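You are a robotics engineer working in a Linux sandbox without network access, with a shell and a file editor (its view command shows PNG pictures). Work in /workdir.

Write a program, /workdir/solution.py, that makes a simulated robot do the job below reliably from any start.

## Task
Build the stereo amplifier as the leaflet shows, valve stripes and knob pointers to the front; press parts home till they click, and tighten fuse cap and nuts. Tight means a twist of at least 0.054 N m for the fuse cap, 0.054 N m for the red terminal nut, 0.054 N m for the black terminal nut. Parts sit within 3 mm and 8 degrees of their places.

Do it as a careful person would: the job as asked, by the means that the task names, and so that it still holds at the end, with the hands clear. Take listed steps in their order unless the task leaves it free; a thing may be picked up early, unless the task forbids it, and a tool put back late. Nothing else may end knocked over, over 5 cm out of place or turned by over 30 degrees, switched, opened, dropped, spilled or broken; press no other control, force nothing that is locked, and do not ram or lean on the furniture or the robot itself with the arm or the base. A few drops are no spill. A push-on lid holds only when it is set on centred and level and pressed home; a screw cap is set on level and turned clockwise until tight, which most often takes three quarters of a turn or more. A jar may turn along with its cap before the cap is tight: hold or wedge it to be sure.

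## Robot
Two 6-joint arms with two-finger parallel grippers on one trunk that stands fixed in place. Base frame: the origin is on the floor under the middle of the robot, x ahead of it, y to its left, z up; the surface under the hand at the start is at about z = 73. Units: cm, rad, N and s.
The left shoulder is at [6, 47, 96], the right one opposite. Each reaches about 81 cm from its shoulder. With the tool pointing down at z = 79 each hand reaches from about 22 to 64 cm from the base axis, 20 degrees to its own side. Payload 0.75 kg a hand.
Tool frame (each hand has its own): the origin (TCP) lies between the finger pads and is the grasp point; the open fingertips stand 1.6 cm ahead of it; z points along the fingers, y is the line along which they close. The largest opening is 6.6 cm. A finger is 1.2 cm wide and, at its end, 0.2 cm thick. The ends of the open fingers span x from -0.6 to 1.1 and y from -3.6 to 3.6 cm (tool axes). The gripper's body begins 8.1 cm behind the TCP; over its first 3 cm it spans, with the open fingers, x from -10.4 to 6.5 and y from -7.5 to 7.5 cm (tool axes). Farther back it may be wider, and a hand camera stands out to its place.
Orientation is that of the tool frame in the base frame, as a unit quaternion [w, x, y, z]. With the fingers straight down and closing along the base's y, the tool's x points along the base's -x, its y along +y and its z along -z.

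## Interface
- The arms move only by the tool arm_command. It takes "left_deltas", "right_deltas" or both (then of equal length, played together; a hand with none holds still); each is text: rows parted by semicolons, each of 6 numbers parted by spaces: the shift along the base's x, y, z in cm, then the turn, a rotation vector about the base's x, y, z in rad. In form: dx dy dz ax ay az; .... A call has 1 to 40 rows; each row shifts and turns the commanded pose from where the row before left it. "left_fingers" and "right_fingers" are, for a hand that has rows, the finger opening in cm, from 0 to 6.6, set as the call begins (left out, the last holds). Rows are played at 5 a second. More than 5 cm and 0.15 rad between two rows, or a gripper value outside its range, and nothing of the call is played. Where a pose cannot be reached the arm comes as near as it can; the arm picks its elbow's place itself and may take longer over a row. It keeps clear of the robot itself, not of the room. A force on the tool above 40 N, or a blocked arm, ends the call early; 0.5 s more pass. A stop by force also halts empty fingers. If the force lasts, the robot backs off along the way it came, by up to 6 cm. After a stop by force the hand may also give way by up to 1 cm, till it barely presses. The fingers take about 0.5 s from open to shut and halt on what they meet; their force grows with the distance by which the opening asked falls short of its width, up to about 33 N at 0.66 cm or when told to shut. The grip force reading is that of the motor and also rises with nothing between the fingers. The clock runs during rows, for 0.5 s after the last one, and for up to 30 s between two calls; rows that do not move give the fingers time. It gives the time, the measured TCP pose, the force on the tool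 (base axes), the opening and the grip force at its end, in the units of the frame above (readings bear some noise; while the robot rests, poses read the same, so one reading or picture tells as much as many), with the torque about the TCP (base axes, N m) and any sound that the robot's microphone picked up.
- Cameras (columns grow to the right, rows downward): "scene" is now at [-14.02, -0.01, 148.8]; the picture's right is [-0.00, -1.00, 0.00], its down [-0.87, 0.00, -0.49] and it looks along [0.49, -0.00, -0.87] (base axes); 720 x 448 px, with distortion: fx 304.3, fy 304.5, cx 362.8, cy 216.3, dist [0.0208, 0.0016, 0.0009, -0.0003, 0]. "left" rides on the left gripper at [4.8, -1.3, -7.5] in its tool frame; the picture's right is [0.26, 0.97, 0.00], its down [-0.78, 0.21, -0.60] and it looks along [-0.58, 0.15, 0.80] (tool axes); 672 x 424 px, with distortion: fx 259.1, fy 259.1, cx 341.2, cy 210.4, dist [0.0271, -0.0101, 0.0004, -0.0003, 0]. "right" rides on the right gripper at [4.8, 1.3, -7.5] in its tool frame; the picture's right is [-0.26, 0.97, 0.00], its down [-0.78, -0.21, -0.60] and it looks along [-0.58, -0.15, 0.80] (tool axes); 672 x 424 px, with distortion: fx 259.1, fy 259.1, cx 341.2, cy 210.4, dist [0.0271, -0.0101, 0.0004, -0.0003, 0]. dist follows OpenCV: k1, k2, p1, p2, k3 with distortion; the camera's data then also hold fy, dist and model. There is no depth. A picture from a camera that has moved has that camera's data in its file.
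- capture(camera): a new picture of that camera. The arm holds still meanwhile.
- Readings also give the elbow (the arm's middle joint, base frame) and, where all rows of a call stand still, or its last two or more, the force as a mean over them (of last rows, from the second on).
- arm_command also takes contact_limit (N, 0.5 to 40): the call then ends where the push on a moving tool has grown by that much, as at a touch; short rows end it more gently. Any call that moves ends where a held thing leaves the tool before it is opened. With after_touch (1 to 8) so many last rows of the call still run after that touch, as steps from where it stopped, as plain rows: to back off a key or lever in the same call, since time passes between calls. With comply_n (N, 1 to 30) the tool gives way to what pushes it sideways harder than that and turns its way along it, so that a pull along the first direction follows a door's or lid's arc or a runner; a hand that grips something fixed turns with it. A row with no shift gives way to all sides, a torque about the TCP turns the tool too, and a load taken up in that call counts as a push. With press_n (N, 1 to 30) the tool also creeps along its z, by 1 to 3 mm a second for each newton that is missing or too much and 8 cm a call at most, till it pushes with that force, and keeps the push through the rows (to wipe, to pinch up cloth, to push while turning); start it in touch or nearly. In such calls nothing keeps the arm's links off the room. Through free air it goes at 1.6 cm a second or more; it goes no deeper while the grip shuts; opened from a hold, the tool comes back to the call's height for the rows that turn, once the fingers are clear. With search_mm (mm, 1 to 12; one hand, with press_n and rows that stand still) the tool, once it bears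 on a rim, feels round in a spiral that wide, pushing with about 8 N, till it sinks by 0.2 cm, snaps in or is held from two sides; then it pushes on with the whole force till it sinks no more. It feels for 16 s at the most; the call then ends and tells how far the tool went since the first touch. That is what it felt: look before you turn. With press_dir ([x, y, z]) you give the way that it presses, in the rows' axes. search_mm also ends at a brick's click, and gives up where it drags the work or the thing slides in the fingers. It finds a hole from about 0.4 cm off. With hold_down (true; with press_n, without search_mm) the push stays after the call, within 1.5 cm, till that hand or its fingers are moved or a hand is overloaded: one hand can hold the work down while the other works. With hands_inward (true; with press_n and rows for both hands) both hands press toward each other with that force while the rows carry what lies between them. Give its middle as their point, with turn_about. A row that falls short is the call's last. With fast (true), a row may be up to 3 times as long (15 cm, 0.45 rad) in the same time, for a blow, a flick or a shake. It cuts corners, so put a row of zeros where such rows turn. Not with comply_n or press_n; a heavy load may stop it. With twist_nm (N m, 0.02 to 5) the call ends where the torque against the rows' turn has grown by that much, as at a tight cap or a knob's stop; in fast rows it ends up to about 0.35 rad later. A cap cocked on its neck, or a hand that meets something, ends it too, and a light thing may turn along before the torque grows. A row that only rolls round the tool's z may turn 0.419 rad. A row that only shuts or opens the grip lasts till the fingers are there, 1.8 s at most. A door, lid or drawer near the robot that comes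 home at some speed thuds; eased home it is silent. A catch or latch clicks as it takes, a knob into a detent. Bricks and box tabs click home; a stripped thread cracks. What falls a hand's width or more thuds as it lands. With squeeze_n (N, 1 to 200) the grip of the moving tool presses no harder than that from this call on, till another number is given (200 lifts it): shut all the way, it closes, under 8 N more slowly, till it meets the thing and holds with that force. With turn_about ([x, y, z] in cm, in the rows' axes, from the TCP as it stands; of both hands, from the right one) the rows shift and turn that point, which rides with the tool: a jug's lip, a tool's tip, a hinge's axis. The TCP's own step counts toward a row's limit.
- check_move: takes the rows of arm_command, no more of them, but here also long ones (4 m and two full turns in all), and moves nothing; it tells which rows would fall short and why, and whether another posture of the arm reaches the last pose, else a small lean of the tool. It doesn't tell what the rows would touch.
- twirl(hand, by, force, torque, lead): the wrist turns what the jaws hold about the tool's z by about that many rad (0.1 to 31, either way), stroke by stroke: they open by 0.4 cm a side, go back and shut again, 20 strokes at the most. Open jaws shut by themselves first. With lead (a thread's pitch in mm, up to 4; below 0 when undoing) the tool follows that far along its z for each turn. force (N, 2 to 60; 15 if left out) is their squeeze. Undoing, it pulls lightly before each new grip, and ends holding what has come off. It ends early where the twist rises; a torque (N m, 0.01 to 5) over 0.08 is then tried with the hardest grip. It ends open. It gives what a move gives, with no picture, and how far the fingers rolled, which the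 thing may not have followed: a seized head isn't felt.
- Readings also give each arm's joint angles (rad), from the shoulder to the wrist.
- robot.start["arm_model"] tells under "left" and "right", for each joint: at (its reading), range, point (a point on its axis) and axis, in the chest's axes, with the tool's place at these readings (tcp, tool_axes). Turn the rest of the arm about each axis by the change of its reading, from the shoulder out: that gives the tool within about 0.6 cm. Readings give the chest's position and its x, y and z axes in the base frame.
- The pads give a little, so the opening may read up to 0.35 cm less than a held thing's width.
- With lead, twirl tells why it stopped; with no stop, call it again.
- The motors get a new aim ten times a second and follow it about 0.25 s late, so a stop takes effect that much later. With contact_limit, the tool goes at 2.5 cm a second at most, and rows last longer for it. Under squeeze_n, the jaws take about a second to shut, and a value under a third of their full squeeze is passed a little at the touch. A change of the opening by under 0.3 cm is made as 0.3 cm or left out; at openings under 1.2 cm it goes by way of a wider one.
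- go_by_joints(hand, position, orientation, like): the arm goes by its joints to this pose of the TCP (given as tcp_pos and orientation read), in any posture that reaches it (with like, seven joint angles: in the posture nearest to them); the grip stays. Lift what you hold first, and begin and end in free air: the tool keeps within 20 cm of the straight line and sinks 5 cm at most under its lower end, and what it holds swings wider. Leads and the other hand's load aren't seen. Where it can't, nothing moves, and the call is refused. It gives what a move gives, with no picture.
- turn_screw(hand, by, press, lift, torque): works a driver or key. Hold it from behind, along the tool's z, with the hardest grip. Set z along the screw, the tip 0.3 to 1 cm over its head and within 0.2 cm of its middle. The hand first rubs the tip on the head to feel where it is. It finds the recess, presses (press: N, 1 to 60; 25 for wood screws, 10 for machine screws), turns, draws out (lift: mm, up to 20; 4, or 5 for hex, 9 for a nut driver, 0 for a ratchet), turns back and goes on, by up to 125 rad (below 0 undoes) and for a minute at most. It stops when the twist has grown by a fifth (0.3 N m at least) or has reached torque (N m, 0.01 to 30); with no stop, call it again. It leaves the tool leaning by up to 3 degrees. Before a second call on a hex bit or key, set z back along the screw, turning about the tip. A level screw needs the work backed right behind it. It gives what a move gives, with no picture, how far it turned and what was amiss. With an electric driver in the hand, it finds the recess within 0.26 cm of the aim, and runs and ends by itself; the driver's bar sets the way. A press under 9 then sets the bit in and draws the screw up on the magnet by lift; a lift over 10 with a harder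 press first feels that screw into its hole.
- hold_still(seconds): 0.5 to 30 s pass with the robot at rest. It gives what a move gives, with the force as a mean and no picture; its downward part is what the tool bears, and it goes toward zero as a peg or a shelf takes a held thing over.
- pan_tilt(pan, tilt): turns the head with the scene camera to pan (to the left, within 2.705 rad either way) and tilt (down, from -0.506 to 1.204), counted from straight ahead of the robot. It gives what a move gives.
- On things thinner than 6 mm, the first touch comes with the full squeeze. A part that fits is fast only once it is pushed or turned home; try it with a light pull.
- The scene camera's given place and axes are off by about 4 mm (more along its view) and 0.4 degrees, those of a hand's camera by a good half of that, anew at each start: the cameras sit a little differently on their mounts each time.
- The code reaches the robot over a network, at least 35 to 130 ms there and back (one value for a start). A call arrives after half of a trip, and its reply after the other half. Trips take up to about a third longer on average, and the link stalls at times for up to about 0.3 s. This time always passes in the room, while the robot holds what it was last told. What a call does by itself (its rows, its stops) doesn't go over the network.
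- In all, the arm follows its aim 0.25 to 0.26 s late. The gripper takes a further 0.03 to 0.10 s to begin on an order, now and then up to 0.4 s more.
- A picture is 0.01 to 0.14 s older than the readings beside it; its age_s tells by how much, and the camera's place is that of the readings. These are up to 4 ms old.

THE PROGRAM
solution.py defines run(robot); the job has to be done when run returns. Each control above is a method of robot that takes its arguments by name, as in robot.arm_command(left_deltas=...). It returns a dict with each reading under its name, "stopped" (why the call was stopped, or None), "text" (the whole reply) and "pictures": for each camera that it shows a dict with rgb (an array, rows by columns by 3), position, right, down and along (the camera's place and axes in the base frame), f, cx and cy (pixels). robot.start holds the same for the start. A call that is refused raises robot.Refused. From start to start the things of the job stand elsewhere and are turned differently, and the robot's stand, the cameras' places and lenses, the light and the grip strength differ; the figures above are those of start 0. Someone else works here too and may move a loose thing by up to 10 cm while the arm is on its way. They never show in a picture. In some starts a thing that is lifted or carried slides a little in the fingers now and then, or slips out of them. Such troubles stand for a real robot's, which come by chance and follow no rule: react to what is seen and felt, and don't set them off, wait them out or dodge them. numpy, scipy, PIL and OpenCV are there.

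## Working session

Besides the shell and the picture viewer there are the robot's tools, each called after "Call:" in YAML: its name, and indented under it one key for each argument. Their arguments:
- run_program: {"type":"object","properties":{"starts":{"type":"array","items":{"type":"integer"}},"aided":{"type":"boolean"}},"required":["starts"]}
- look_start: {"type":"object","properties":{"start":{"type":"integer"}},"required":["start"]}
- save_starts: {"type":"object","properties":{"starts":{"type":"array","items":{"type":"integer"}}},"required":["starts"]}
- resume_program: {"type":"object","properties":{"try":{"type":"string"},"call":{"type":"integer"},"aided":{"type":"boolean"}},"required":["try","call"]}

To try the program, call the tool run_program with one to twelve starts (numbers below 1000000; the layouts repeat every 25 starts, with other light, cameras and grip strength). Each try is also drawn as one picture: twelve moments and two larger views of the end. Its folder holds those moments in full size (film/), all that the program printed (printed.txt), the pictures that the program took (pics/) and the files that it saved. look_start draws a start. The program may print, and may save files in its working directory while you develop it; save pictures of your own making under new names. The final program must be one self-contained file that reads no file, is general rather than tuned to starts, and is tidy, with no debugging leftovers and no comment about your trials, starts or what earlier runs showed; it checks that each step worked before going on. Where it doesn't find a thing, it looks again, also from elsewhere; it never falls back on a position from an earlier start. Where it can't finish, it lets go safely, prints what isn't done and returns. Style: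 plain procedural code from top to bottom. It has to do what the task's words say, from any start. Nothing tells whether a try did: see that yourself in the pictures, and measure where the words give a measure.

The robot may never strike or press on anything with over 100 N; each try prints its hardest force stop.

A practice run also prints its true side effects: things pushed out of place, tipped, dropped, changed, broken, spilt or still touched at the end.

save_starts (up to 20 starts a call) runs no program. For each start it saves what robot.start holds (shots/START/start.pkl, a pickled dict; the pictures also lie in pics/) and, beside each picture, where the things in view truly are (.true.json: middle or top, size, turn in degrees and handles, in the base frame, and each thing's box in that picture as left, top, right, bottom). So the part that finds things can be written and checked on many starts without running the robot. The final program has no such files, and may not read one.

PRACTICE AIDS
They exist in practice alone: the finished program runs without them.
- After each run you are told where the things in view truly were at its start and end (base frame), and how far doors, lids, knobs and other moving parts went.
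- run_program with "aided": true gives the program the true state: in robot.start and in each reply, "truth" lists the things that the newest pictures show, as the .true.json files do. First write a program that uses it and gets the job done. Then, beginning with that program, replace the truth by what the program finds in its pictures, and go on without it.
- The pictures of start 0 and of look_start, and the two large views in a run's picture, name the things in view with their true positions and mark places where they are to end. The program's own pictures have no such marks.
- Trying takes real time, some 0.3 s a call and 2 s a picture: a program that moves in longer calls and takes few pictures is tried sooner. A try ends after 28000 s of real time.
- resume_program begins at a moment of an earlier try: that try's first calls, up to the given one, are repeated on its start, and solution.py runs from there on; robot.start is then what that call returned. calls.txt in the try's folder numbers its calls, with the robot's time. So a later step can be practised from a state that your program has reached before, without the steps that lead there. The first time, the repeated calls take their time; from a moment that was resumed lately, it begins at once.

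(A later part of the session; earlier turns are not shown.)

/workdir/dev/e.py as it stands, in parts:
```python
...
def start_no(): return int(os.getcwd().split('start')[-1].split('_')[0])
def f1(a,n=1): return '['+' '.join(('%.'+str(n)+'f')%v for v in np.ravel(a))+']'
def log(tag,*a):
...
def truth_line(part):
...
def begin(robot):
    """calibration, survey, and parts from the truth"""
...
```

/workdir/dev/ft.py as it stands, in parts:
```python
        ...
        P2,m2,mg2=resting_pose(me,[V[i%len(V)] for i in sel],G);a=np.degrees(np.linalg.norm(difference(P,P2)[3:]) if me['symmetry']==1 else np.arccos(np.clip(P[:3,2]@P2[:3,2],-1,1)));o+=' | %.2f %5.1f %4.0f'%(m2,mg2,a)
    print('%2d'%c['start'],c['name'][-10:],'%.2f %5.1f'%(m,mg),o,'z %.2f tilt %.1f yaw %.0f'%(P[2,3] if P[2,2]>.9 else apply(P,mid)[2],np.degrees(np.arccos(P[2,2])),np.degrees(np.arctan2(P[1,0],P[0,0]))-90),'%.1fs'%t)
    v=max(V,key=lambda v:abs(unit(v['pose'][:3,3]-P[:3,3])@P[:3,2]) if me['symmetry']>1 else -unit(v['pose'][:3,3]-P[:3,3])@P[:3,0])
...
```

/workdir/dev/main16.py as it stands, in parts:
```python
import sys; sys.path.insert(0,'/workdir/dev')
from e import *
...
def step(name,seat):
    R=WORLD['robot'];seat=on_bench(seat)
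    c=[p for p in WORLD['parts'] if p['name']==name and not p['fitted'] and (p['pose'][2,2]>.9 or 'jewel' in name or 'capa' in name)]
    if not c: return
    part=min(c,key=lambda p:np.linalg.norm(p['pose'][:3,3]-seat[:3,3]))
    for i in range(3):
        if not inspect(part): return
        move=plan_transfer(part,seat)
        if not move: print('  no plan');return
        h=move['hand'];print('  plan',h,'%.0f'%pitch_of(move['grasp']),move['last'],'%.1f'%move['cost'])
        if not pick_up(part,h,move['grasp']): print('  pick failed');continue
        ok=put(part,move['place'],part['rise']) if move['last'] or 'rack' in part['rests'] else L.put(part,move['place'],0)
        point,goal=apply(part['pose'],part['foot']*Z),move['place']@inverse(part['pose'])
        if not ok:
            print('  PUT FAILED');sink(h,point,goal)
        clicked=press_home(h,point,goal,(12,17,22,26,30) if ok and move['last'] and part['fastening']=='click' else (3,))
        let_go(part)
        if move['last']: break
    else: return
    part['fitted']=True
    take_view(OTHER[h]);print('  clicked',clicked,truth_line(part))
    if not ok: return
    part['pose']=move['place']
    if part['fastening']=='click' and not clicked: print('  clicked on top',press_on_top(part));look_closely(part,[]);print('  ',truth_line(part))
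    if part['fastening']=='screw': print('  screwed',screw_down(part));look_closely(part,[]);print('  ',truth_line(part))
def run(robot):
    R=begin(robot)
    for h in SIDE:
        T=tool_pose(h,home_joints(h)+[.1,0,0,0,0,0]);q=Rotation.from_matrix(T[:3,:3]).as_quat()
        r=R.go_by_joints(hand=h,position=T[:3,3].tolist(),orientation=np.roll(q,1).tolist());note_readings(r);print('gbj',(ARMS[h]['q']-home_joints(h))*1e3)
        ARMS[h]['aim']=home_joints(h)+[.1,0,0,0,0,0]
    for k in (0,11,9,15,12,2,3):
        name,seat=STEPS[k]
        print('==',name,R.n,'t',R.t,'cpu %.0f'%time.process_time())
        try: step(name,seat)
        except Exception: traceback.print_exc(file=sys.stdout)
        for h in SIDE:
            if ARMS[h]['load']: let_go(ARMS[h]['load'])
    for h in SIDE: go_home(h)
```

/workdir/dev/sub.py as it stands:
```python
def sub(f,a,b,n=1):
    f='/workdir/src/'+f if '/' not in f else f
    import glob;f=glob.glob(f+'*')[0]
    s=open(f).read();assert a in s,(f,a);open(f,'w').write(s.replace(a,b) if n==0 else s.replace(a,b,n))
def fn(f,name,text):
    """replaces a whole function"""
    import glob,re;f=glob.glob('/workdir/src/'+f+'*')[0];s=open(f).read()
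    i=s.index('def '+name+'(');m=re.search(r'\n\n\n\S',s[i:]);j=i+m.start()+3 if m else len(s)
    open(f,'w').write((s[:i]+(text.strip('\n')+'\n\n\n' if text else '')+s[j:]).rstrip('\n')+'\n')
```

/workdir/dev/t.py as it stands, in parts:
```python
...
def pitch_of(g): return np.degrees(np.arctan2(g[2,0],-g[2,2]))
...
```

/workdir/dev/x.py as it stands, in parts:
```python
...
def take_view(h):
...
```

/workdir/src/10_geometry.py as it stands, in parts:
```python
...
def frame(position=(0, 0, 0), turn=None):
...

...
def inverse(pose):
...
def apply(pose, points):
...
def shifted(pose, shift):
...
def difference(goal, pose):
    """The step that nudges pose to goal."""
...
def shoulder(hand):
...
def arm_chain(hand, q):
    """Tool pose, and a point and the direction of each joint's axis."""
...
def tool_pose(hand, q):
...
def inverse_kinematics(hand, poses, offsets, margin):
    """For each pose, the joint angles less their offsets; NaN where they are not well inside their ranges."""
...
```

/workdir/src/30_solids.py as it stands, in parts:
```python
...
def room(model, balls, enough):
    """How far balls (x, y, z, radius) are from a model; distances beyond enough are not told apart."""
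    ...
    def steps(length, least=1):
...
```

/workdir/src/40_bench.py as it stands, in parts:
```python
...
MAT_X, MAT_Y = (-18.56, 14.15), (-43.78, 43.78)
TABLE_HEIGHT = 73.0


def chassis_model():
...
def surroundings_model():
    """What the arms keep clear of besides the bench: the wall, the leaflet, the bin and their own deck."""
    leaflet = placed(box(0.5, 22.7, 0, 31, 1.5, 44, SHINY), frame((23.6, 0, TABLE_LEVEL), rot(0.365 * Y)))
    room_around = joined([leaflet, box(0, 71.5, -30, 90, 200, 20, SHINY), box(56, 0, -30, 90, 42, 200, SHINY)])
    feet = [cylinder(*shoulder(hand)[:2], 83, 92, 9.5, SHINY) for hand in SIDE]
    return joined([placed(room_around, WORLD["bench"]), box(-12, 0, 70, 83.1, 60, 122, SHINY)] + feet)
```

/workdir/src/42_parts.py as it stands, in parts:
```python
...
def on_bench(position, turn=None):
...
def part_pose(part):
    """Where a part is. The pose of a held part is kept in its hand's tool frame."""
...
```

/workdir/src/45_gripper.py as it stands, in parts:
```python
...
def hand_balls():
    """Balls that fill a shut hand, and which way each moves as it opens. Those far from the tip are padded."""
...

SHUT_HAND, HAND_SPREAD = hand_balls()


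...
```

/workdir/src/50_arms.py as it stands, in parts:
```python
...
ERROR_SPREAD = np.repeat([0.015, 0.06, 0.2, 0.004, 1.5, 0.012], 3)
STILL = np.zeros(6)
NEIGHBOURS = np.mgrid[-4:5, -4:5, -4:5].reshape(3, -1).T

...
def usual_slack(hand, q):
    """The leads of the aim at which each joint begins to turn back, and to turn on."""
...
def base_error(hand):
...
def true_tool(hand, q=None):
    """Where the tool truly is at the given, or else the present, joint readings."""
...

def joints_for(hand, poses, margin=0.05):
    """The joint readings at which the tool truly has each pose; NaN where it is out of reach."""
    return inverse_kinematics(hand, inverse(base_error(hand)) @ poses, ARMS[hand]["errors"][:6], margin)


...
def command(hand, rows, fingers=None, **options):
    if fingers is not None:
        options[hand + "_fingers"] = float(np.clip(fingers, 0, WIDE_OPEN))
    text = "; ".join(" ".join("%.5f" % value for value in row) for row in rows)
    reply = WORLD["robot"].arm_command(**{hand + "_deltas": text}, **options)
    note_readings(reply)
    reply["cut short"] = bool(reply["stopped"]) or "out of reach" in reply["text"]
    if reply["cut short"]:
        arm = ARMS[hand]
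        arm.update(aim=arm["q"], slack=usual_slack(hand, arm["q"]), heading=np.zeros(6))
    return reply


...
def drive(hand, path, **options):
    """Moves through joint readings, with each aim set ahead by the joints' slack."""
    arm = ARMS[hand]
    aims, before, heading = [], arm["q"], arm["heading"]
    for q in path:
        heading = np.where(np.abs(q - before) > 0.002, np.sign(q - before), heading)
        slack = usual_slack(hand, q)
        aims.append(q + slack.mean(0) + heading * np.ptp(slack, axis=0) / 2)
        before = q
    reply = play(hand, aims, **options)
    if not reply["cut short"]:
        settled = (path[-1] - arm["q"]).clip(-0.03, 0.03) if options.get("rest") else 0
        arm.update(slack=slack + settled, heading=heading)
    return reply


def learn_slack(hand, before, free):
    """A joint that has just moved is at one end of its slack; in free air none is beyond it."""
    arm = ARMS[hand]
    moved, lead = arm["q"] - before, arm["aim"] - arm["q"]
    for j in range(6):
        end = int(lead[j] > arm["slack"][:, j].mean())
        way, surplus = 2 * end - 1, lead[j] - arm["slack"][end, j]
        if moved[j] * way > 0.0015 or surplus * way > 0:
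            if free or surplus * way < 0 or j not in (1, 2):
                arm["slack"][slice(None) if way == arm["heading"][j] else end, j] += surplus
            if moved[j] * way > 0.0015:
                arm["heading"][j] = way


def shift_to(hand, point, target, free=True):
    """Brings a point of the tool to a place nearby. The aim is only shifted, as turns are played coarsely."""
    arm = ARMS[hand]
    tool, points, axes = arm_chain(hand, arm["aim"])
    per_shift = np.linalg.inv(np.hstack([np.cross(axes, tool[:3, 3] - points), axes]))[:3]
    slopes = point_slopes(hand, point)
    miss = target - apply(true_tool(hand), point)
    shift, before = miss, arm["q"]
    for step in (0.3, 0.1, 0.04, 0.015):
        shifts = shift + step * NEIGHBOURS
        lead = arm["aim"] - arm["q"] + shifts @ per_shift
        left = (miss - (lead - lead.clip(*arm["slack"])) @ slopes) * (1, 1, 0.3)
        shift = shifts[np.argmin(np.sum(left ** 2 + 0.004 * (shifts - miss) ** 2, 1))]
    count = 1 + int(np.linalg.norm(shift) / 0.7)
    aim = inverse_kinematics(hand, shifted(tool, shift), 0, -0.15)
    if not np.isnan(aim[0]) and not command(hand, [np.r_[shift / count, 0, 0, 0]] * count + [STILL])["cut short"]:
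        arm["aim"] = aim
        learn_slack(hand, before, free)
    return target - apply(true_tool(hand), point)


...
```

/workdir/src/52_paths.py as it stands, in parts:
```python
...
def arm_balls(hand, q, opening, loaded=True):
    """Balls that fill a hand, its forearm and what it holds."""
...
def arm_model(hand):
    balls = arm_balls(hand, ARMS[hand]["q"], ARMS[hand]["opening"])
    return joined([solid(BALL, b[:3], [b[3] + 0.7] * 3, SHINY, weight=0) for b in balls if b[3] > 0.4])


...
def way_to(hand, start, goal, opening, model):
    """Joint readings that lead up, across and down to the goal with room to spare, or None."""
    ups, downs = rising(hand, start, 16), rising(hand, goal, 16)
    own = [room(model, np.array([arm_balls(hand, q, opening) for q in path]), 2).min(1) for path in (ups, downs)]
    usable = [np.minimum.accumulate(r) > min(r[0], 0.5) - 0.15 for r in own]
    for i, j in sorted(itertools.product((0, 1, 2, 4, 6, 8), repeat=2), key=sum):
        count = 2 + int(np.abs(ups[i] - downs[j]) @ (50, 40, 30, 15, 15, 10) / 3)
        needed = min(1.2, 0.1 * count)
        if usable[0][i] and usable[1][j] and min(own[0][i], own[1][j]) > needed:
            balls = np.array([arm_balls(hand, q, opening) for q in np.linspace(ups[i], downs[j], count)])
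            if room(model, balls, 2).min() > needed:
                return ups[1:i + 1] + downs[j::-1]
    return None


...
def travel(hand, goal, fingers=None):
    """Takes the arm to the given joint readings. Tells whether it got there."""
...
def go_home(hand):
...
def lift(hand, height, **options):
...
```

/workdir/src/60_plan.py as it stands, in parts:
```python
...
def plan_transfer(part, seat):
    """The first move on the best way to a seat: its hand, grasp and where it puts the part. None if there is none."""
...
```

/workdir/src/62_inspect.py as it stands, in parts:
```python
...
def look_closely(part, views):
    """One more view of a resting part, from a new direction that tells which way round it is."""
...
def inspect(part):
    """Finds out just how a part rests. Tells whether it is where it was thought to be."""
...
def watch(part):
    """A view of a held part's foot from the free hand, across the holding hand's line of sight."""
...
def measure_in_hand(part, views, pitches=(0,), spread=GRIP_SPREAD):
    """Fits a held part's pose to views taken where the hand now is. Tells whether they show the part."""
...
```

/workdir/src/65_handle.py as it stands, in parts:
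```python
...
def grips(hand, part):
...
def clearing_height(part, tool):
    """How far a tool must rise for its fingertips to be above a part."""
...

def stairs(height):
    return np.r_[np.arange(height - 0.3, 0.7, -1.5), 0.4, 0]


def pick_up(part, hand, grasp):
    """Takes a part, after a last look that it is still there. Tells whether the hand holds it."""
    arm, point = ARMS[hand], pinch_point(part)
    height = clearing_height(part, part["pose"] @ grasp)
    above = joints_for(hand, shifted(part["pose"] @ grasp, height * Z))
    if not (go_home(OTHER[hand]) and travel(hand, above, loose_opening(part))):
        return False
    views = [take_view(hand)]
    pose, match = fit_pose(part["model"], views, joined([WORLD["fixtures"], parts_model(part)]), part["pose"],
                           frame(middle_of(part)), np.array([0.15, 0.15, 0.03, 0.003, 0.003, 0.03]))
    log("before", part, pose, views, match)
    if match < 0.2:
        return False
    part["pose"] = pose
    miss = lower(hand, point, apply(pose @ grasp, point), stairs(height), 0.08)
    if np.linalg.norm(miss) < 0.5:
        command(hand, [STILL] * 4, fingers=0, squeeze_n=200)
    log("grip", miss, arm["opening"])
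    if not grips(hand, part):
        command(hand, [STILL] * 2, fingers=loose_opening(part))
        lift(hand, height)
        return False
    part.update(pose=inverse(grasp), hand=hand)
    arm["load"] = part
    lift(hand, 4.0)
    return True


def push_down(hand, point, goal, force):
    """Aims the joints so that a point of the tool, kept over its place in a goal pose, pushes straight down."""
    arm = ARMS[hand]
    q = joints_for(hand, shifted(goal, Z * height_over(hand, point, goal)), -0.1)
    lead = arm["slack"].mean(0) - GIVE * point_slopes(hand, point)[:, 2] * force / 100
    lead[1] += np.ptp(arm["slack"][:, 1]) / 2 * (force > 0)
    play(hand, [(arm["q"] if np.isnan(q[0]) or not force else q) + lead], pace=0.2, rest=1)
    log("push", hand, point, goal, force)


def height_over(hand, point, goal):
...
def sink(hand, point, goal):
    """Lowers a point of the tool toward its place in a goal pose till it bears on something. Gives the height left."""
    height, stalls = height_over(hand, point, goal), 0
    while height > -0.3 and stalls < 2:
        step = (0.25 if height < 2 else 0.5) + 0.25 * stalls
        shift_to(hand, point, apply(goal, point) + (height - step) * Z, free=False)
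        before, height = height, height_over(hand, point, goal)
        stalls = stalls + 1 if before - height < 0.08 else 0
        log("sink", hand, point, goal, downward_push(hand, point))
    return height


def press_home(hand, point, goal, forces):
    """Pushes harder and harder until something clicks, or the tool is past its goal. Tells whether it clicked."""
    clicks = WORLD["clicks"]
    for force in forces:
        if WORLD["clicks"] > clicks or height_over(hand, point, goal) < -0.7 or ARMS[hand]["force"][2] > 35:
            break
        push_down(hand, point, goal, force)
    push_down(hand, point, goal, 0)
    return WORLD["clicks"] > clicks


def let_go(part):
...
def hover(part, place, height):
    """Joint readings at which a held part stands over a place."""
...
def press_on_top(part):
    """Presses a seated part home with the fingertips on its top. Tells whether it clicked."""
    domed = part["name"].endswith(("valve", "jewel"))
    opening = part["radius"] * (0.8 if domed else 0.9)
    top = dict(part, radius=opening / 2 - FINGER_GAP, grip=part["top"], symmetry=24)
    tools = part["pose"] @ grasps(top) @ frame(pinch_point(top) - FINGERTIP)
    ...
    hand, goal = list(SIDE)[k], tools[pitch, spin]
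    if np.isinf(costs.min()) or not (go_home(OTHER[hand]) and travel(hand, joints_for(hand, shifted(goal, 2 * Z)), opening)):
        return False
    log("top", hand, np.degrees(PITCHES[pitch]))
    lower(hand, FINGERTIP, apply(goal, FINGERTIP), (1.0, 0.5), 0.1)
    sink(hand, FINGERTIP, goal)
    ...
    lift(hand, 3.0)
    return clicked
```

```bash
cd /workdir && python3 - <<'E'
import sys; sys.path.insert(0,'/workdir/dev')
from sub import *
sub('50_','''        arm = ARMS[hand]
        arm.update(aim=arm["q"], slack=usual_slack(hand, arm["q"]), heading=np.zeros(6))''','''        slack = usual_slack(hand, ARMS[hand]["q"])
        ARMS[hand].update(aim=ARMS[hand]["q"] + slack.mean(0), slack=slack, heading=np.zeros(6))''')
sub('50_','''        settled = (path[-1] - arm["q"]).clip(-0.03, 0.03) if options.get("rest") else 0
        arm.update(slack=slack + settled, heading=heading)''','''        miss = (path[-1] - arm["q"]) * (options.get("rest", 0) > 0 and abs(bearing(hand)) < 9)
        play_share = 0.7 * miss.clip(-0.012, 0.012)
        arm.update(slack=slack + play_share, aim=arm["aim"] - miss + play_share, heading=heading)''')
sub('50_','''    count = 1 + int(np.linalg.norm(shift) / 0.7)
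    aim = inverse_kinematics(hand, shifted(tool, shift), 0, -0.15)
    if not np.isnan(aim[0]) and not command(hand, [np.r_[shift / count, 0, 0, 0]] * count + [STILL])["cut short"]:
        arm["aim"] = aim
        learn_slack(hand, before, free)
    return target - apply(true_tool(hand), point)''','''    count = 1 + int(np.linalg.norm(shift) / 0.7)
    if shift_aim(hand, [shift / count] * count) and bearing(hand) < TOUCH:
        learn_slack(hand, before)''')
sub('50_','def shift_to(hand, point, target, free=True):','''def shift_aim(hand, shifts):
    """Shifts the aim by the given steps. Tells whether they were played."""
    aim = inverse_kinematics(hand, shifted(tool_pose(hand, ARMS[hand]["aim"]), np.sum(shifts, 0)), 0, -0.15)
    if np.isnan(aim[0]) or command(hand, [np.r_[shift, 0, 0, 0] for shift in shifts] + [STILL])["cut short"]:
        return False
    ARMS[hand]["aim"] = aim
    return True


def shift_to(hand, point, target):''')
fn('50_','learn_slack','''
def learn_slack(hand, before):
    """In free air, a joint that has just moved is at one end of its slack, and none is beyond it."""
    arm = ARMS[hand]
    moved, lead = arm["q"] - before, arm["aim"] - arm["q"]
    for j in range(6):
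        end = int(lead[j] > arm["slack"][:, j].mean())
        way, surplus = 2 * end - 1, lead[j] - arm["slack"][end, j]
        if moved[j] * way > 0.0015 or surplus * way > 0:
            arm["slack"][slice(None) if way == arm["heading"][j] else end, j] += surplus
        if moved[j] * way > 0.0015:
            arm["heading"][j] = way
''')
fn('50_','downward_push','''
def bearing(hand):
    """How hard the tool bears down, in N, going by the shoulder's torque. Friction adds a little."""
    _, points, axes = arm_chain(hand, ARMS[hand]["q"])
    lever = np.cross(axes[1], points[3] - points[1])
    return lever @ ARMS[hand]["force"] / lever[2]
''')
sub('50_','STILL = np.zeros(6)\n','TOUCH = 5.5\nSTILL = np.zeros(6)\n')
sub('50_','''    return inverse_kinematics(hand, inverse(base_error(hand)) @ poses, ARMS[hand]["errors"][:6], margin)''',
'''    q = inverse_kinematics(hand, inverse(base_error(hand)) @ poses, ARMS[hand]["errors"][:6], margin)
    return np.where(clear_of_deck(hand, np.nan_to_num(q))[..., None], q, np.nan)''')
sub('50_','def joints_for(','''def clear_of_deck(hand, q):
    """Whether the robot, which goes by its readings alone, will find its hand clear of its own deck."""
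    angles = q.reshape(-1, 6) * np.where([1, 0, 0, 1, 0, 1], -SIDE[hand], 1)
    if not len(angles):
        return np.zeros(q.shape[:-1], bool)
    upper = Rotation.from_euler("ZY", angles[:, :2])
    lower = upper * Rotation.from_euler("Y", angles[:, 2:3] - np.pi / 2)
    wrist = shoulder(hand) + upper.apply(UPPER_ARM) + lower.apply(FOREARM * X)
    turn = (lower * Rotation.from_euler("XYX", angles[:, 3:])).as_matrix() @ FLANGE_TO_TOOL
    points = wrist[:, ::2, None] + turn[:, ::2] @ (HAND_BODY[:, :3] + WRIST_TO_TCP * Z).T
    gaps = np.linalg.norm((points - DECK_EDGE[:, None]).clip(0), axis=1) - HAND_BODY[:, 3]
    return (gaps.min(1) > 0.4).reshape(q.shape[:-1])


def joints_for(''')
sub('45_','SHUT_HAND, HAND_SPREAD = hand_balls()','SHUT_HAND, HAND_SPREAD = hand_balls()\nHAND_BODY = SHUT_HAND[HAND_SPREAD[:, 1] == 0]')
sub('40_','TABLE_HEIGHT = 73.0','TABLE_HEIGHT = 73.0\n# The x and z of the front edge of the deck that the arms stand on, in the base frame.\nDECK_EDGE = np.array([18.0, 83.1])')
sub('40_','box(-12, 0, 70, 83.1, 60, 122, SHINY)','box(DECK_EDGE[0] - 30, 0, 70, DECK_EDGE[1], 60, 122, SHINY)')
sub('52_','[b[3] + 0.7] * 3','[b[3] + 1.3] * 3')
sub('52_','''            balls = np.array([arm_balls(hand, q, opening) for q in np.linspace(ups[i], downs[j], count)])
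            if room(model, balls, 2).min() > needed:''','''            across = np.linspace(ups[i], downs[j], count)
            balls = np.array([arm_balls(hand, q, opening) for q in across])
            if room(model, balls, 2).min() > needed and clear_of_deck(hand, across[1:]).all():''')
fn('52_','lower','''
def lower(hand, point, target):
    """Lowers a point of the tool onto a place, correcting sideways on the way down. Gives the miss that is left."""
    for _ in range(14):
        miss = target - apply(true_tool(hand), point)
        if miss[2] > -0.08 or bearing(hand) > TOUCH + 1:
            break
        step = 0.2 if np.linalg.norm(miss[:2]) < 0.06 - 0.2 * miss[2] else 0.05
        shift_to(hand, point, target + np.clip(-miss[2] - step, 0, 0.7) * Z)
    return miss
''')
sub('65_','''def stairs(height):
    return np.r_[np.arange(height - 0.3, 0.7, -1.5), 0.4, 0]
''','''def come_down(hand, goal, height):
    """Brings the tool straight down until it is the given height over a goal pose."""
    heights = np.linspace(true_tool(hand)[2, 3] - goal[2, 3], height, 3)[1:]
    path = joints_for(hand, np.array([shifted(goal, z * Z) for z in heights]), 0)
    return np.isfinite(path).all() and not drive(hand, list(path), pace=0.3, rest=2)["cut short"]
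''')
sub('65_','''    height = clearing_height(part, part["pose"] @ grasp)
''','''    height = max(clearing_height(part, part["pose"] @ grasp), 2.2)
''')
sub('65_','''    miss = lower(hand, point, apply(pose @ grasp, point), stairs(height), 0.08)''','''    come_down(hand, pose @ grasp, 1.2)
    miss = lower(hand, point, apply(pose @ grasp, point))''')
fn('65_','sink','''
def offset_from(hand, point, goal):
    return (apply(true_tool(hand), point) - apply(goal, point)) * (1, 1, 0)


def sink(hand, point, goal):
    """Lowers a point of the tool straight down till it bears on something. Gives its height over a goal pose."""
    start, height = true_tool(hand), height_over(hand, point, goal)
    for _ in range(30):
        shift_aim(hand, [-0.4 * offset_from(hand, point, start) - (0.2 if height < 2 else 0.4) * Z])
        before, height = height, height_over(hand, point, goal)
        log("sink", hand, point, goal, bearing(hand))
        if height < -0.4 or bearing(hand) > TOUCH + 20 * max(before - height, 0):
            break
    return height


def feel_for_hole(hand, point, goal):
    """Slides a point that bears on a rim round in growing circles, until it sinks. Tells whether it did."""
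    rim, swing, spot = height_over(hand, point, goal), 0.15, np.zeros(3)
    for k in range(24):
        offset = offset_from(hand, point, goal)
        swing = np.clip(swing + 0.5 * (0.1 + 0.007 * k - np.linalg.norm(offset)), 0.1, 0.7)
        arc = np.array([spot] + [rot((3 * k + i) * np.pi / 4 * Z) @ X * swing for i in range(3)])
        shift_aim(hand, np.diff(arc, axis=0) + (0.04 * (bearing(hand) - TOUCH - 1) * Z - 0.3 * offset) / 3)
        spot = arc[-1]
        log("search", hand, point, goal, bearing(hand))
        if height_over(hand, point, goal) < rim - 0.17:
            return True
    return False
''')
sub('65_','''    lower(hand, FINGERTIP, apply(goal, FINGERTIP), (1.0, 0.5), 0.1)''','''    come_down(hand, goal, 1.2)
    lower(hand, FINGERTIP, apply(goal, FINGERTIP))''')
sub('65_','shifted(goal, 2 * Z)','shifted(goal, 2.5 * Z)')
sub('65_','''    for force in forces:
        if WORLD["clicks"] > clicks or height_over(hand, point, goal) < -0.7 or ARMS[hand]["force"][2] > 35:''','''    for force in forces:
        if WORLD["clicks"] > clicks or height_over(hand, point, goal) < -0.7 or bearing(hand) > 33:''')
E
cat > solution.py <<'E'
import sys; sys.path.insert(0,'/workdir/dev')
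from e import *
import traceback
rng=np.random.default_rng(start_no())
def put(part,place,rise):
    hand=part['hand'];arm=ARMS[hand];R=WORLD['robot']
    measure_in_hand(part,[take_view(hand)],(-0.3,0,0.3))
    if not travel(hand,hover(part,place,rise+2.2)): return False
    watched=rise and watch(part)
    measure_in_hand(part,[take_view(hand)]+([watched] if watched else []))
    for attempt in range(7):
        if not grips(hand,part) or not come_down(hand,place@inverse(part['pose']),rise+1.1): return False
        before=part['pose']
        if watched: measure_in_hand(part,[take_view(hand),take_view(OTHER[hand])],spread=GRIP_SPREAD)
        point=apply(part['pose'],part['foot']*Z);goal=place@inverse(part['pose'])
        off=rot(rng.uniform(0,6.3)*Z)@X*(.15 if attempt<4 and rise else 0);goal=shifted(goal,off)
        lower(hand,point,apply(goal,point)+(rise-.1)*Z)
        log('hover',hand,point,goal,bearing(hand))
        h0=height=sink(hand,point,goal);n=R.n;mode='direct'
        if not rise: return True
        if height>rise-.25:
            if attempt%2 and attempt<4:
                mode='builtin';push_down(hand,point,goal,8);a=arm['aim']-arm['q']
                r=command(hand,[STILL]*5,press_n=6,press_dir=[0,0,-1],search_mm=5)
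                if not r['cut short']: arm['aim']=arm['q']+a
                log('search',hand,point,goal,bearing(hand));height=height_over(hand,point,goal)
            else:
                mode='own'
                for i in range(2):
                    if not feel_for_hole(hand,point,goal): break
                    height=sink(hand,point,goal)
                    if height<rise-.25: break
        n=R.n-n;before=part['pose']
        if watched: measure_in_hand(part,[take_view(hand),take_view(OTHER[hand])],(-.15,0,.15))
        P=part_pose(part)
        print('  RESULT',mode,n,'h0 %.1f h %.1f of %.1f'%(h0*10,height*10,rise*10),'seen',f1((apply(P,part['foot']*Z)-apply(place,part['foot']*Z))*10),'tilt %.1f'%np.degrees(np.arccos(P[2,2])),'turn',f1(np.degrees(difference(part['pose'],before)[3:])))
        if attempt>=3 and height<rise-.25: return True
        push_down(hand,point,goal,0);lift(hand,rise+2.2-height,rest=2)
    return False
def step(name,seat):
    R=WORLD['robot'];seat=on_bench(seat)
    c=[p for p in WORLD['parts'] if p['name']==name and not p['fitted']]
    if not c: return
    part=min(c,key=lambda p:np.linalg.norm(p['pose'][:3,3]-seat[:3,3]))
    for i in range(3):
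        if not inspect(part): return
        move=plan_transfer(part,seat)
        if not move: print('  no plan');return
        h=move['hand'];print('  plan',h,'%.0f'%pitch_of(move['grasp']),move['last'],'%.1f'%move['cost'])
        if not pick_up(part,h,move['grasp']): print('  pick failed');continue
        ok=put(part,move['place'],part['rise'] if move['last'] or 'rack' in part['rests'] else 0)
        point,goal=apply(part['pose'],part['foot']*Z),move['place']@inverse(part['pose'])
        if not ok:
            print('  PUT FAILED');sink(h,point,goal)
        clicked=press_home(h,point,goal,(8,14,19,24,28,32,36,40) if ok and move['last'] and part['fastening']=='click' else (3,))
        let_go(part)
        if move['last']: break
    else: return
    part['fitted']=True
    take_view(OTHER[h]);print('  clicked',clicked,truth_line(part))
    if not ok: return
    part['pose']=move['place']
    if part['fastening']=='click' and not clicked: print('  clicked on top',press_on_top(part));look_closely(part,[]);print('  ',truth_line(part))
def run(robot):
    R=begin(robot)
    for k in (0,2,6,8,10,12,17):
        name,seat=STEPS[k]
        print('==',name,R.n,'t',R.t,'cpu %.0f'%time.process_time())
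        try: step(name,seat)
        except Exception: traceback.print_exc(file=sys.stdout)
        for h in SIDE:
            if ARMS[h]['load']: let_go(ARMS[h]['load'])
    for h in SIDE: go_home(h)
E
cd dev && time python3 t.py 1 5
```

```text
1 53.400000000000006 12s fuse:1 R-25 | nut:6 R-15 L-15 | nut:6 R15 L-15 | knob:3 L-45 | knob:1 L0 | trans:6 R90 R-45 | trans:3 L-60 | capac:NONE | capac:NONE | valve:3 R-35 | valve:1 R-25 | shiel:3 R-45 | shiel:4 R68 | valve:4 L-53 | valve:3 L-35 | valve:1 L-25
5 38.400000000000006 5s fuse:1 R-25 | nut:2 L0 | nut:5 R0 L0 | knob:1 L15 | knob:1 L15 | trans:6 R115 R-45 | trans:NONE | capac:1 L-15 | capac:1 L15 | valve:3 R-35 | valve:1 R-15 | shiel:4 R-45 | shiel:3 R-53 | valve:1 L-15 | valve:0 L0 | valve:0 L0
real	0m17.614s
user	0m16.917s
sys	0m0.230s
```

Call:
run_program:
  starts: [9,10,11,13,14,15,16,17,18]
  aided: true

```text
start 9: the program ran to its end; ended at 678 s after 440 calls; force stops 0; side effects: none; picture: runs/019_start9/film.png
truly, at the start (base frame, cm): cartridge fuse middle [55.7, -35.5, 75.6], turned -90.0 degrees; output valve middle [55.7, 39.0, 78.9], turned -115.0 degrees; rectifier valve middle [55.7, 24.0, 79.4], turned -70.0 degrees; output valve middle [55.7, 31.5, 78.9], turned -55.0 degrees; small driver valve middle [55.7, -19.0, 75.0], turned -84.0 degrees; valve shield middle [42.2, -22.5, 75.4], turned 93.0 degrees; smoothing capacitor middle [46.7, 29.0, 76.9], turned -90.0 degrees; output transformer middle [46.0, 44.7, 76.5], turned 90.0 degrees; pointer knob middle [41.1, 34.7, 75.0], turned 134.0 degrees; small driver valve middle [55.7, -29.5, 77.3], turned -120.0 degrees; valve shield middle [43.8, -28.8, 75.4], turned 8.0 degrees; smoothing capacitor middle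 [46.7, 22.5, 76.9], turned -90.0 degrees; output transformer middle [30.9, -29.8, 76.6], turned 174.0 degrees; pointer knob middle [39.4, 23.7, 75.0], turned -41.0 degrees; red terminal nut middle [35.6, -14.5, 74.8], turned 123.0 degrees; black terminal nut middle [59.7, -46.7, 73.8], turned -91.0 degrees
truly, at the end (base frame, cm): cartridge fuse middle [42.0, 0.0, 80.8], turned -139.0 degrees; output valve middle [55.7, 39.0, 78.9], turned -115.0 degrees; rectifier valve middle [55.7, 24.0, 79.4], turned -70.0 degrees; output valve middle [48.4, 10.5, 84.0], turned -90.0 degrees; small driver valve middle [55.7, -19.0, 75.1], turned -85.0 degrees; valve shield middle [42.3, -22.6, 75.4], turned 93.0 degrees; smoothing capacitor middle [46.7, 29.0, 76.9], turned -90.0 degrees; output transformer middle [49.8, 49.6, 75.6], turned -125.0 degrees; pointer knob middle [41.1, 34.7, 75.0], turned 134.0 degrees; small driver valve middle [55.7, -29.5, 77.3], turned -120.0 degrees; valve shield middle [43.8, -28.9, 75.4], turned 8.0 degrees; smoothing capacitor middle [43.0, 20.7, 75.5], turned -63.0 degrees; output transformer middle [30.9, -29.8, 76.6], turned 176.0 degrees; pointer knob middle [42.4, 9.8, 80.6], turned -91.0 degrees; red terminal nut middle [35.6, -14.5, 74.8], turned 123.0 degrees; black terminal nut middle [59.7, -46.7, 73.8], turned -91.0 degrees

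start 10: the program ran to its end; ended at 1324 s after 924 calls; force stops 0; side effects: none; picture: runs/019_start10/film.png
truly, at the start (base frame, cm): cartridge fuse middle [45.7, -25.5, 75.6], turned -90.0 degrees; output valve middle [45.7, 49.0, 78.9], turned -115.0 degrees; rectifier valve middle [45.7, 34.0, 79.4], turned -70.0 degrees; output valve middle [45.7, 41.5, 78.9], turned -55.0 degrees; small driver valve middle [45.7, -13.0, 77.3], turned -75.0 degrees; valve shield middle [23.9, -20.4, 75.4], turned 98.0 degrees; smoothing capacitor middle [24.9, 18.2, 75.5], turned 66.0 degrees; output transformer middle [33.0, 52.8, 76.6], turned 93.0 degrees; pointer knob middle [27.7, 43.5, 75.0], turned -50.0 degrees; small driver valve middle [45.7, -19.5, 77.3], turned -120.0 degrees; valve shield middle [39.1, -22.5, 75.4], turned -89.0 degrees; smoothing capacitor middle [34.2, 34.3, 75.5], turned 45.0 degrees; output transformer middle [27.1, -30.6, 76.6], turned 3.0 degrees; pointer knob middle [27.7, 35.5, 75.0], turned -145.0 degrees; red terminal nut middle [25.7, -0.9, 74.8], turned -60.0 degrees; black terminal nut middle [57.2, -27.3, 73.8], turned -60.0 degrees
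truly, at the end (base frame, cm): cartridge fuse middle [26.7, 10.9, 74.3], turned -175.0 degrees; output valve middle [45.7, 49.0, 78.9], turned -115.0 degrees; rectifier valve middle [45.7, 34.0, 79.4], turned -70.0 degrees; output valve middle [38.4, 20.5, 84.0], turned -90.0 degrees; small driver valve middle [35.8, 4.7, 82.3], turned -94.0 degrees; valve shield middle [23.9, -20.4, 75.4], turned 98.0 degrees; smoothing capacitor middle [24.9, 18.1, 75.5], turned 66.0 degrees; output transformer middle [45.4, 23.3, 82.5], turned 90.0 degrees; pointer knob middle [27.7, 43.5, 75.0], turned -50.0 degrees; small driver valve middle [45.7, -19.5, 77.3], turned -120.0 degrees; valve shield middle [39.1, -22.5, 75.4], turned -89.0 degrees; smoothing capacitor middle [45.4, 17.0, 82.1], turned 126.0 degrees; output transformer middle [27.1, -30.6, 76.6], turned -7.0 degrees; pointer knob middle [32.5, 19.8, 80.6], turned -90.0 degrees; red terminal nut middle [25.7, -0.9, 74.8], turned -60.0 degrees; black terminal nut middle [57.2, -27.3, 73.8], turned -60.0 degrees

start 11: the program ran to its end; ended at 998 s after 668 calls; force stops 4, the hardest at 51 N; side effects: none; picture: runs/019_start11/film.png
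truly, at the start (base frame, cm): cartridge fuse middle [60.7, -35.5, 75.6], turned -90.0 degrees; output valve middle [60.7, 39.0, 78.9], turned -115.0 degrees; rectifier valve middle [60.7, 24.0, 79.4], turned -70.0 degrees; output valve middle [60.7, 31.5, 78.9], turned -55.0 degrees; small driver valve middle [60.7, -23.0, 77.3], turned -75.0 degrees; valve shield middle [42.3, -8.2, 75.4], turned 0.0 degrees; smoothing capacitor middle [39.4, 12.0, 75.5], turned -35.0 degrees; output transformer middle [33.6, 36.7, 76.4], turned 180.0 degrees; pointer knob middle [42.7, 33.5, 75.0], turned -50.0 degrees; small driver valve middle [60.7, -29.5, 77.3], turned -120.0 degrees; valve shield middle [39.8, -20.4, 75.4], turned -3.0 degrees; smoothing capacitor middle [40.3, 18.9, 75.5], turned -121.0 degrees; output transformer middle [49.5, -46.3, 76.2], turned -90.0 degrees; pointer knob middle [42.7, 25.5, 75.0], turned -145.0 degrees; red terminal nut middle [49.8, -31.9, 74.8], turned 86.0 degrees; black terminal nut middle [40.1, -47.3, 73.8], turned 99.0 degrees
truly, at the end (base frame, cm): cartridge fuse middle [60.8, -35.5, 75.6], turned -105.0 degrees; output valve middle [60.8, 39.0, 78.9], turned -115.0 degrees; rectifier valve middle [60.8, 24.0, 79.4], turned -70.0 degrees; output valve middle [53.4, 10.5, 84.0], turned -90.0 degrees; small driver valve middle [38.1, 1.4, 75.1], turned 171.0 degrees; valve shield middle [42.0, -8.3, 75.4], turned 0.0 degrees; smoothing capacitor middle [39.4, 12.0, 75.5], turned -35.0 degrees; output transformer middle [60.4, 13.3, 82.6], turned 90.0 degrees; pointer knob middle [42.8, 33.5, 75.0], turned -50.0 degrees; small driver valve middle [60.7, -29.5, 77.3], turned -120.0 degrees; valve shield middle [39.8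, -20.4, 75.4], turned -3.0 degrees; smoothing capacitor middle [40.3, 18.8, 75.5], turned -121.0 degrees; output transformer middle [49.5, -46.5, 76.2], turned -90.0 degrees; pointer knob middle [47.4, 9.8, 80.6], turned -90.0 degrees; red terminal nut middle [49.8, -31.9, 74.8], turned 86.0 degrees; black terminal nut middle [40.1, -47.3, 73.8], turned 99.0 degrees

start 13: the program crashed; ended at 145 s after 62 calls; force stops 0; side effects: none; picture: runs/019_start13/film.png
truly, at the start (base frame, cm): cartridge fuse middle [55.7, -35.5, 75.6], turned -90.0 degrees; rectifier valve middle [55.7, 24.0, 79.4], turned -70.0 degrees; output valve middle [55.7, 31.5, 78.9], turned -55.0 degrees; small driver valve middle [55.7, -23.0, 77.3], turned -75.0 degrees; valve shield middle [48.2, -21.9, 75.4], turned -47.0 degrees; smoothing capacitor middle [44.5, 30.5, 75.5], turned 62.0 degrees; output transformer middle [45.1, 42.2, 76.9], turned -170.0 degrees; pointer knob middle [37.7, 33.5, 75.0], turned -50.0 degrees; small driver valve middle [55.7, -29.5, 77.3], turned -120.0 degrees; valve shield middle [51.4, -27.9, 75.4], turned 0.0 degrees; smoothing capacitor middle [35.9, 16.3, 75.5], turned -91.0 degrees; output transformer middle [48.4, -45.9, 76.2], turned -89.0 degrees; pointer knob middle [37.7, 25.5, 75.0], turned -145.0 degrees; red terminal nut middle [34.1, -28.3, 74.8], turned 35.0 degrees; black terminal nut middle [26.1, -33.8, 73.8], turned -129.0 degrees; fuse cap middle [35.7, -35.6, 75.0], turned -4.0 degrees
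truly, at the end (base frame, cm): cartridge fuse middle [55.7, -35.5, 75.6], turned -90.0 degrees; output valve middle [55.7, 39.0, 78.9], turned -117.0 degrees; rectifier valve middle [55.7, 24.0, 79.4], turned -70.0 degrees; output valve middle [55.7, 31.5, 78.9], turned -55.0 degrees; small driver valve middle [55.7, -23.0, 77.3], turned -75.0 degrees; valve shield middle [48.2, -21.9, 75.4], turned -47.0 degrees; smoothing capacitor middle [44.5, 30.5, 75.5], turned 62.0 degrees; output transformer middle [45.1, 42.2, 76.9], turned -170.0 degrees; pointer knob middle [37.7, 33.5, 75.0], turned -50.0 degrees; small driver valve middle [55.7, -29.5, 77.3], turned -120.0 degrees; valve shield middle [51.4, -27.9, 75.4], turned 0.0 degrees; smoothing capacitor middle [35.9, 16.3, 75.5], turned -91.0 degrees; output transformer middle [48.4, -45.9, 76.2], turned -89.0 degrees; pointer knob middle [37.7, 25.5, 75.0], turned -145.0 degrees; red terminal nut middle [34.1, -28.3, 74.8], turned 35.0 degrees; black terminal nut middle [26.1, -33.8, 73.8], turned -129.0 degrees
Traceback (most recent call last):
  File "solution.py", line 65, in run
    R=begin(robot)
  File "/workdir/dev/e.py", line 28, in begin
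    if x['name'] not in [t['name'] for t in T]: T.append(x);WORLD['parts'].append(new_part(x['name'],shifted(true_pose(x),off)))
                                                                                                             ~~~~~~~~~^^^
  File "/workdir/dev/t.py", line 12, in true_pose
    k=KINDS[x['name']];R=rot(np.radians(x['yaw']+90)*Z)
      ~~~~~^^^^^^^^^^^
KeyError: 'amplifier chassis'

start 14: the program ran to its end; ended at 1009 s after 768 calls; force stops 0; side effects: none; picture: runs/019_start14/film.png
truly, at the start (base frame, cm): cartridge fuse middle [45.7, -25.5, 75.6], turned -90.0 degrees; output valve middle [45.7, 49.0, 78.9], turned -115.0 degrees; rectifier valve middle [45.7, 34.0, 79.4], turned -70.0 degrees; output valve middle [45.7, 41.5, 78.9], turned -55.0 degrees; small driver valve middle [45.7, -13.0, 77.3], turned -75.0 degrees; valve shield middle [24.1, 2.9, 75.4], turned -86.0 degrees; smoothing capacitor middle [39.6, 39.7, 75.5], turned -95.0 degrees; output transformer middle [54.3, 46.1, 76.3], turned 0.0 degrees; pointer knob middle [28.8, 44.6, 75.0], turned 0.0 degrees; small driver valve middle [45.7, -19.5, 77.3], turned -120.0 degrees; valve shield middle [35.9, -22.6, 75.4], turned -82.0 degrees; smoothing capacitor middle [34.6, 33.5, 75.5], turned -112.0 degrees; output transformer middle [40.3, -32.1, 76.9], turned 50.0 degrees; pointer knob middle [27.7, 35.5, 75.0], turned -145.0 degrees; red terminal nut middle [40.1, -22.0, 74.8], turned 92.0 degrees; black terminal nut middle [48.9, -29.8, 74.8], turned -81.0 degrees
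truly, at the end (base frame, cm): cartridge fuse middle [32.1, 10.0, 80.8], turned -147.0 degrees; output valve middle [45.7, 48.9, 78.9], turned -115.0 degrees; rectifier valve middle [45.7, 33.9, 79.4], turned -70.0 degrees; output valve middle [38.4, 20.4, 84.0], turned -90.0 degrees; small driver valve middle [35.7, 1.4, 80.3], turned 139.0 degrees; valve shield middle [24.1, 2.8, 75.4], turned -86.0 degrees; smoothing capacitor middle [39.6, 39.7, 75.5], turned -95.0 degrees; output transformer middle [45.4, 23.2, 82.5], turned 90.0 degrees; pointer knob middle [28.8, 44.6, 75.0], turned 0.0 degrees; small driver valve middle [45.7, -19.6, 77.3], turned -120.0 degrees; valve shield middle [36.0, -22.6, 75.4], turned -82.0 degrees; smoothing capacitor middle [45.4, 16.9, 82.1], turned -169.0 degrees; output transformer middle [40.4, -32.2, 76.9], turned 50.0 degrees; pointer knob middle [34.8, 20.2, 80.6], turned -90.0 degrees; black terminal nut middle [48.9, -29.9, 74.8], turned -81.0 degrees; fuse cap middle [32.5, -17.1, 75.0], turned 143.0 degrees

start 15: the program ran to its end; ended at 725 s after 477 calls; force stops 0; side effects: none; picture: runs/019_start15/film.png
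truly, at the start (base frame, cm): cartridge fuse middle [45.7, -25.5, 75.6], turned -90.0 degrees; output valve middle [45.7, 49.0, 78.9], turned -115.0 degrees; rectifier valve middle [45.7, 34.0, 79.4], turned -70.0 degrees; output valve middle [45.7, 41.5, 78.9], turned -55.0 degrees; small driver valve middle [45.7, -13.0, 77.3], turned -75.0 degrees; valve shield middle [27.9, -10.7, 75.4], turned -91.0 degrees; smoothing capacitor middle [32.6, 41.1, 75.5], turned -88.0 degrees; output transformer middle [34.8, 52.1, 76.9], turned -16.0 degrees; pointer knob middle [26.1, 45.3, 75.0], turned 77.0 degrees; small driver valve middle [45.7, -19.5, 77.3], turned -120.0 degrees; valve shield middle [26.1, -5.1, 75.4], turned -15.0 degrees; smoothing capacitor middle [36.4, 35.6, 75.5], turned 66.0 degrees; output transformer middle [49.3, -37.3, 76.1], turned -83.0 degrees; pointer knob middle [27.7, 35.5, 75.0], turned -145.0 degrees; red terminal nut middle [24.1, -26.0, 74.8], turned -84.0 degrees; black terminal nut middle [23.2, -21.3, 74.8], turned -158.0 degrees
truly, at the end (base frame, cm): output valve middle [45.7, 49.0, 78.9], turned -115.0 degrees; rectifier valve middle [45.7, 34.0, 79.4], turned -70.0 degrees; output valve middle [45.7, 41.5, 78.9], turned -55.0 degrees; small driver valve middle [45.7, -13.0, 77.3], turned -75.0 degrees; valve shield middle [27.9, -10.7, 75.4], turned -91.0 degrees; smoothing capacitor middle [32.6, 41.8, 75.5], turned 94.0 degrees; output transformer middle [45.4, 23.3, 82.5], turned -90.0 degrees; pointer knob middle [26.1, 45.3, 75.0], turned 77.0 degrees; small driver valve middle [45.7, -19.5, 77.3], turned -120.0 degrees; valve shield middle [26.1, -5.1, 75.4], turned -15.0 degrees; smoothing capacitor middle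 [29.8, 48.0, 75.5], turned 168.0 degrees; output transformer middle [49.3, -37.3, 75.6], turned 99.0 degrees; pointer knob middle [32.4, 19.8, 80.6], turned -89.0 degrees; red terminal nut middle [24.1, -26.0, 74.8], turned -84.0 degrees; black terminal nut middle [23.2, -21.3, 74.8], turned -158.0 degrees; fuse cap middle [32.5, -13.1, 75.0], turned 25.0 degrees

start 16: the program ran to its end; ended at 623 s after 360 calls; force stops 0; side effects: none; picture: runs/019_start16/film.png
truly, at the start (base frame, cm): cartridge fuse middle [45.7, -25.5, 75.6], turned -90.0 degrees; output valve middle [45.7, 49.0, 78.9], turned -115.0 degrees; rectifier valve middle [45.7, 34.0, 79.4], turned -70.0 degrees; output valve middle [45.7, 41.5, 78.9], turned -55.0 degrees; small driver valve middle [45.7, -13.0, 77.3], turned -75.0 degrees; valve shield middle [38.2, -16.7, 75.4], turned -142.0 degrees; smoothing capacitor middle [32.3, 29.9, 75.5], turned -84.0 degrees; output transformer middle [31.3, 54.9, 76.5], turned 90.0 degrees; pointer knob middle [27.7, 43.5, 75.0], turned -50.0 degrees; small driver valve middle [45.7, -19.5, 77.3], turned -120.0 degrees; valve shield middle [24.9, -2.3, 75.4], turned -164.0 degrees; smoothing capacitor middle [26.0, 21.3, 75.5], turned 71.0 degrees; output transformer middle [47.2, -37.7, 76.1], turned -112.0 degrees; pointer knob middle [27.7, 35.5, 75.0], turned -145.0 degrees; red terminal nut middle [25.5, -23.5, 74.8], turned -154.0 degrees; black terminal nut middle [25.9, -32.0, 74.8], turned 55.0 degrees
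truly, at the end (base frame, cm): output valve middle [45.7, 49.0, 78.9], turned -115.0 degrees; rectifier valve middle [45.7, 34.0, 79.4], turned -70.0 degrees; output valve middle [45.7, 41.5, 78.9], turned -55.0 degrees; small driver valve middle [45.7, -13.0, 77.3], turned -75.0 degrees; valve shield middle [38.2, -16.7, 75.4], turned -142.0 degrees; smoothing capacitor middle [32.3, 29.9, 75.5], turned -84.0 degrees; output transformer middle [30.8, 55.2, 76.7], turned 98.0 degrees; pointer knob middle [27.7, 43.5, 75.0], turned -50.0 degrees; small driver valve middle [45.7, -19.5, 77.3], turned -120.0 degrees; valve shield middle [24.9, -2.4, 75.4], turned -164.0 degrees; smoothing capacitor middle [26.0, 21.2, 75.5], turned 71.0 degrees; output transformer middle [47.2, -37.8, 76.1], turned -111.0 degrees; pointer knob middle [32.4, 19.8, 80.6], turned -88.0 degrees; red terminal nut middle [25.5, -23.5, 74.8], turned -154.0 degrees; black terminal nut middle [25.9, -32.0, 74.8], turned 55.0 degrees; fuse cap middle [36.6, -21.6, 75.0], turned 8.0 degrees

start 17: the program ran to its end; ended at 1119 s after 795 calls; force stops 0; side effects: none; picture: runs/019_start17/film.png
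truly, at the start (base frame, cm): cartridge fuse middle [60.7, -35.5, 75.6], turned -90.0 degrees; output valve middle [60.7, 39.0, 78.9], turned -115.0 degrees; rectifier valve middle [60.7, 24.0, 79.4], turned -70.0 degrees; output valve middle [60.7, 31.5, 78.9], turned -55.0 degrees; small driver valve middle [60.7, -23.0, 77.3], turned -75.0 degrees; valve shield middle [42.0, -23.8, 75.4], turned -16.0 degrees; smoothing capacitor middle [40.3, 5.4, 75.5], turned -79.0 degrees; output transformer middle [43.6, 41.4, 76.6], turned 27.0 degrees; pointer knob middle [42.7, 33.5, 75.0], turned -50.0 degrees; small driver valve middle [60.7, -29.5, 77.3], turned -120.0 degrees; valve shield middle [55.3, -30.6, 75.4], turned -147.0 degrees; smoothing capacitor middle [40.5, 19.4, 75.5], turned -53.0 degrees; output transformer middle [33.2, -24.6, 76.3], turned 180.0 degrees; pointer knob middle [42.7, 25.5, 75.0], turned -145.0 degrees; red terminal nut middle [53.6, -22.0, 74.8], turned 72.0 degrees; black terminal nut middle [41.8, -45.1, 73.8], turned -103.0 degrees
truly, at the end (base frame, cm): cartridge fuse middle [46.7, -0.1, 80.8], turned -87.0 degrees; output valve middle [60.8, 39.0, 78.9], turned -115.0 degrees; rectifier valve middle [60.7, 23.9, 79.4], turned -75.0 degrees; output valve middle [53.0, 10.5, 84.0], turned -89.0 degrees; small driver valve middle [50.8, -5.5, 82.4], turned -89.0 degrees; valve shield middle [42.1, -23.8, 75.4], turned -16.0 degrees; smoothing capacitor middle [40.3, 5.4, 75.5], turned -79.0 degrees; output transformer middle [60.0, 13.4, 82.5], turned 90.0 degrees; pointer knob middle [42.8, 33.5, 75.0], turned -50.0 degrees; small driver valve middle [60.7, -29.5, 77.3], turned -120.0 degrees; valve shield middle [55.3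, -30.6, 75.4], turned -147.0 degrees; smoothing capacitor middle [40.5, 19.3, 75.5], turned -53.0 degrees; output transformer middle [32.8, -24.6, 76.2], turned 180.0 degrees; pointer knob middle [47.1, 9.7, 80.6], turned -88.0 degrees; red terminal nut middle [53.6, -22.0, 74.8], turned 72.0 degrees; black terminal nut middle [41.8, -45.1, 73.8], turned -103.0 degrees

start 18: the program ran to its end; ended at 1041 s after 719 calls; force stops 0; side effects: none; picture: runs/019_start18/film.png
truly, at the start (base frame, cm): cartridge fuse middle [45.7, -25.5, 75.6], turned -90.0 degrees; output valve middle [45.7, 49.0, 78.9], turned -115.0 degrees; rectifier valve middle [45.7, 34.0, 79.4], turned -70.0 degrees; output valve middle [45.7, 41.5, 78.9], turned -55.0 degrees; small driver valve middle [45.7, -13.0, 77.3], turned -75.0 degrees; valve shield middle [25.9, -20.5, 75.4], turned 64.0 degrees; smoothing capacitor middle [36.7, 39.0, 76.9], turned -90.0 degrees; output transformer middle [34.6, 55.4, 76.3], turned 90.0 degrees; pointer knob middle [27.7, 43.5, 75.0], turned -50.0 degrees; small driver valve middle [45.7, -19.5, 77.3], turned -120.0 degrees; valve shield middle [34.5, -21.2, 75.4], turned 48.0 degrees; smoothing capacitor middle [34.1, 32.9, 75.5], turned -47.0 degrees; output transformer middle [27.6, -31.2, 76.6], turned -34.0 degrees; pointer knob middle [27.7, 35.5, 75.0], turned -145.0 degrees; red terminal nut middle [25.7, 8.7, 74.8], turned 114.0 degrees; black terminal nut middle [40.2, -39.5, 73.8], turned -84.0 degrees
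truly, at the end (base frame, cm): cartridge fuse middle [32.2, 12.8, 79.5], turned -3.0 degrees; output valve middle [45.7, 49.0, 78.9], turned -115.0 degrees; rectifier valve middle [45.7, 34.0, 79.4], turned -70.0 degrees; output valve middle [38.2, 20.4, 84.0], turned -90.0 degrees; small driver valve middle [35.4, 4.2, 82.7], turned -89.0 degrees; valve shield middle [26.0, -20.5, 75.4], turned 64.0 degrees; smoothing capacitor middle [36.7, 39.0, 76.9], turned -90.0 degrees; output transformer middle [34.7, 56.6, 75.6], turned 90.0 degrees; pointer knob middle [27.8, 43.5, 75.0], turned -50.0 degrees; small driver valve middle [45.7, -19.5, 77.3], turned -120.0 degrees; valve shield middle [34.5, -21.2, 75.4], turned 48.0 degrees; smoothing capacitor middle [45.3, 16.9, 82.1], turned 58.0 degrees; output transformer middle [27.6, -31.2, 76.6], turned -37.0 degrees; pointer knob middle [32.3, 19.6, 80.6], turned -88.0 degrees; red terminal nut middle [25.7, 8.7, 74.8], turned 114.0 degrees; black terminal nut middle [40.2, -39.5, 73.8], turned -84.0 degrees
```

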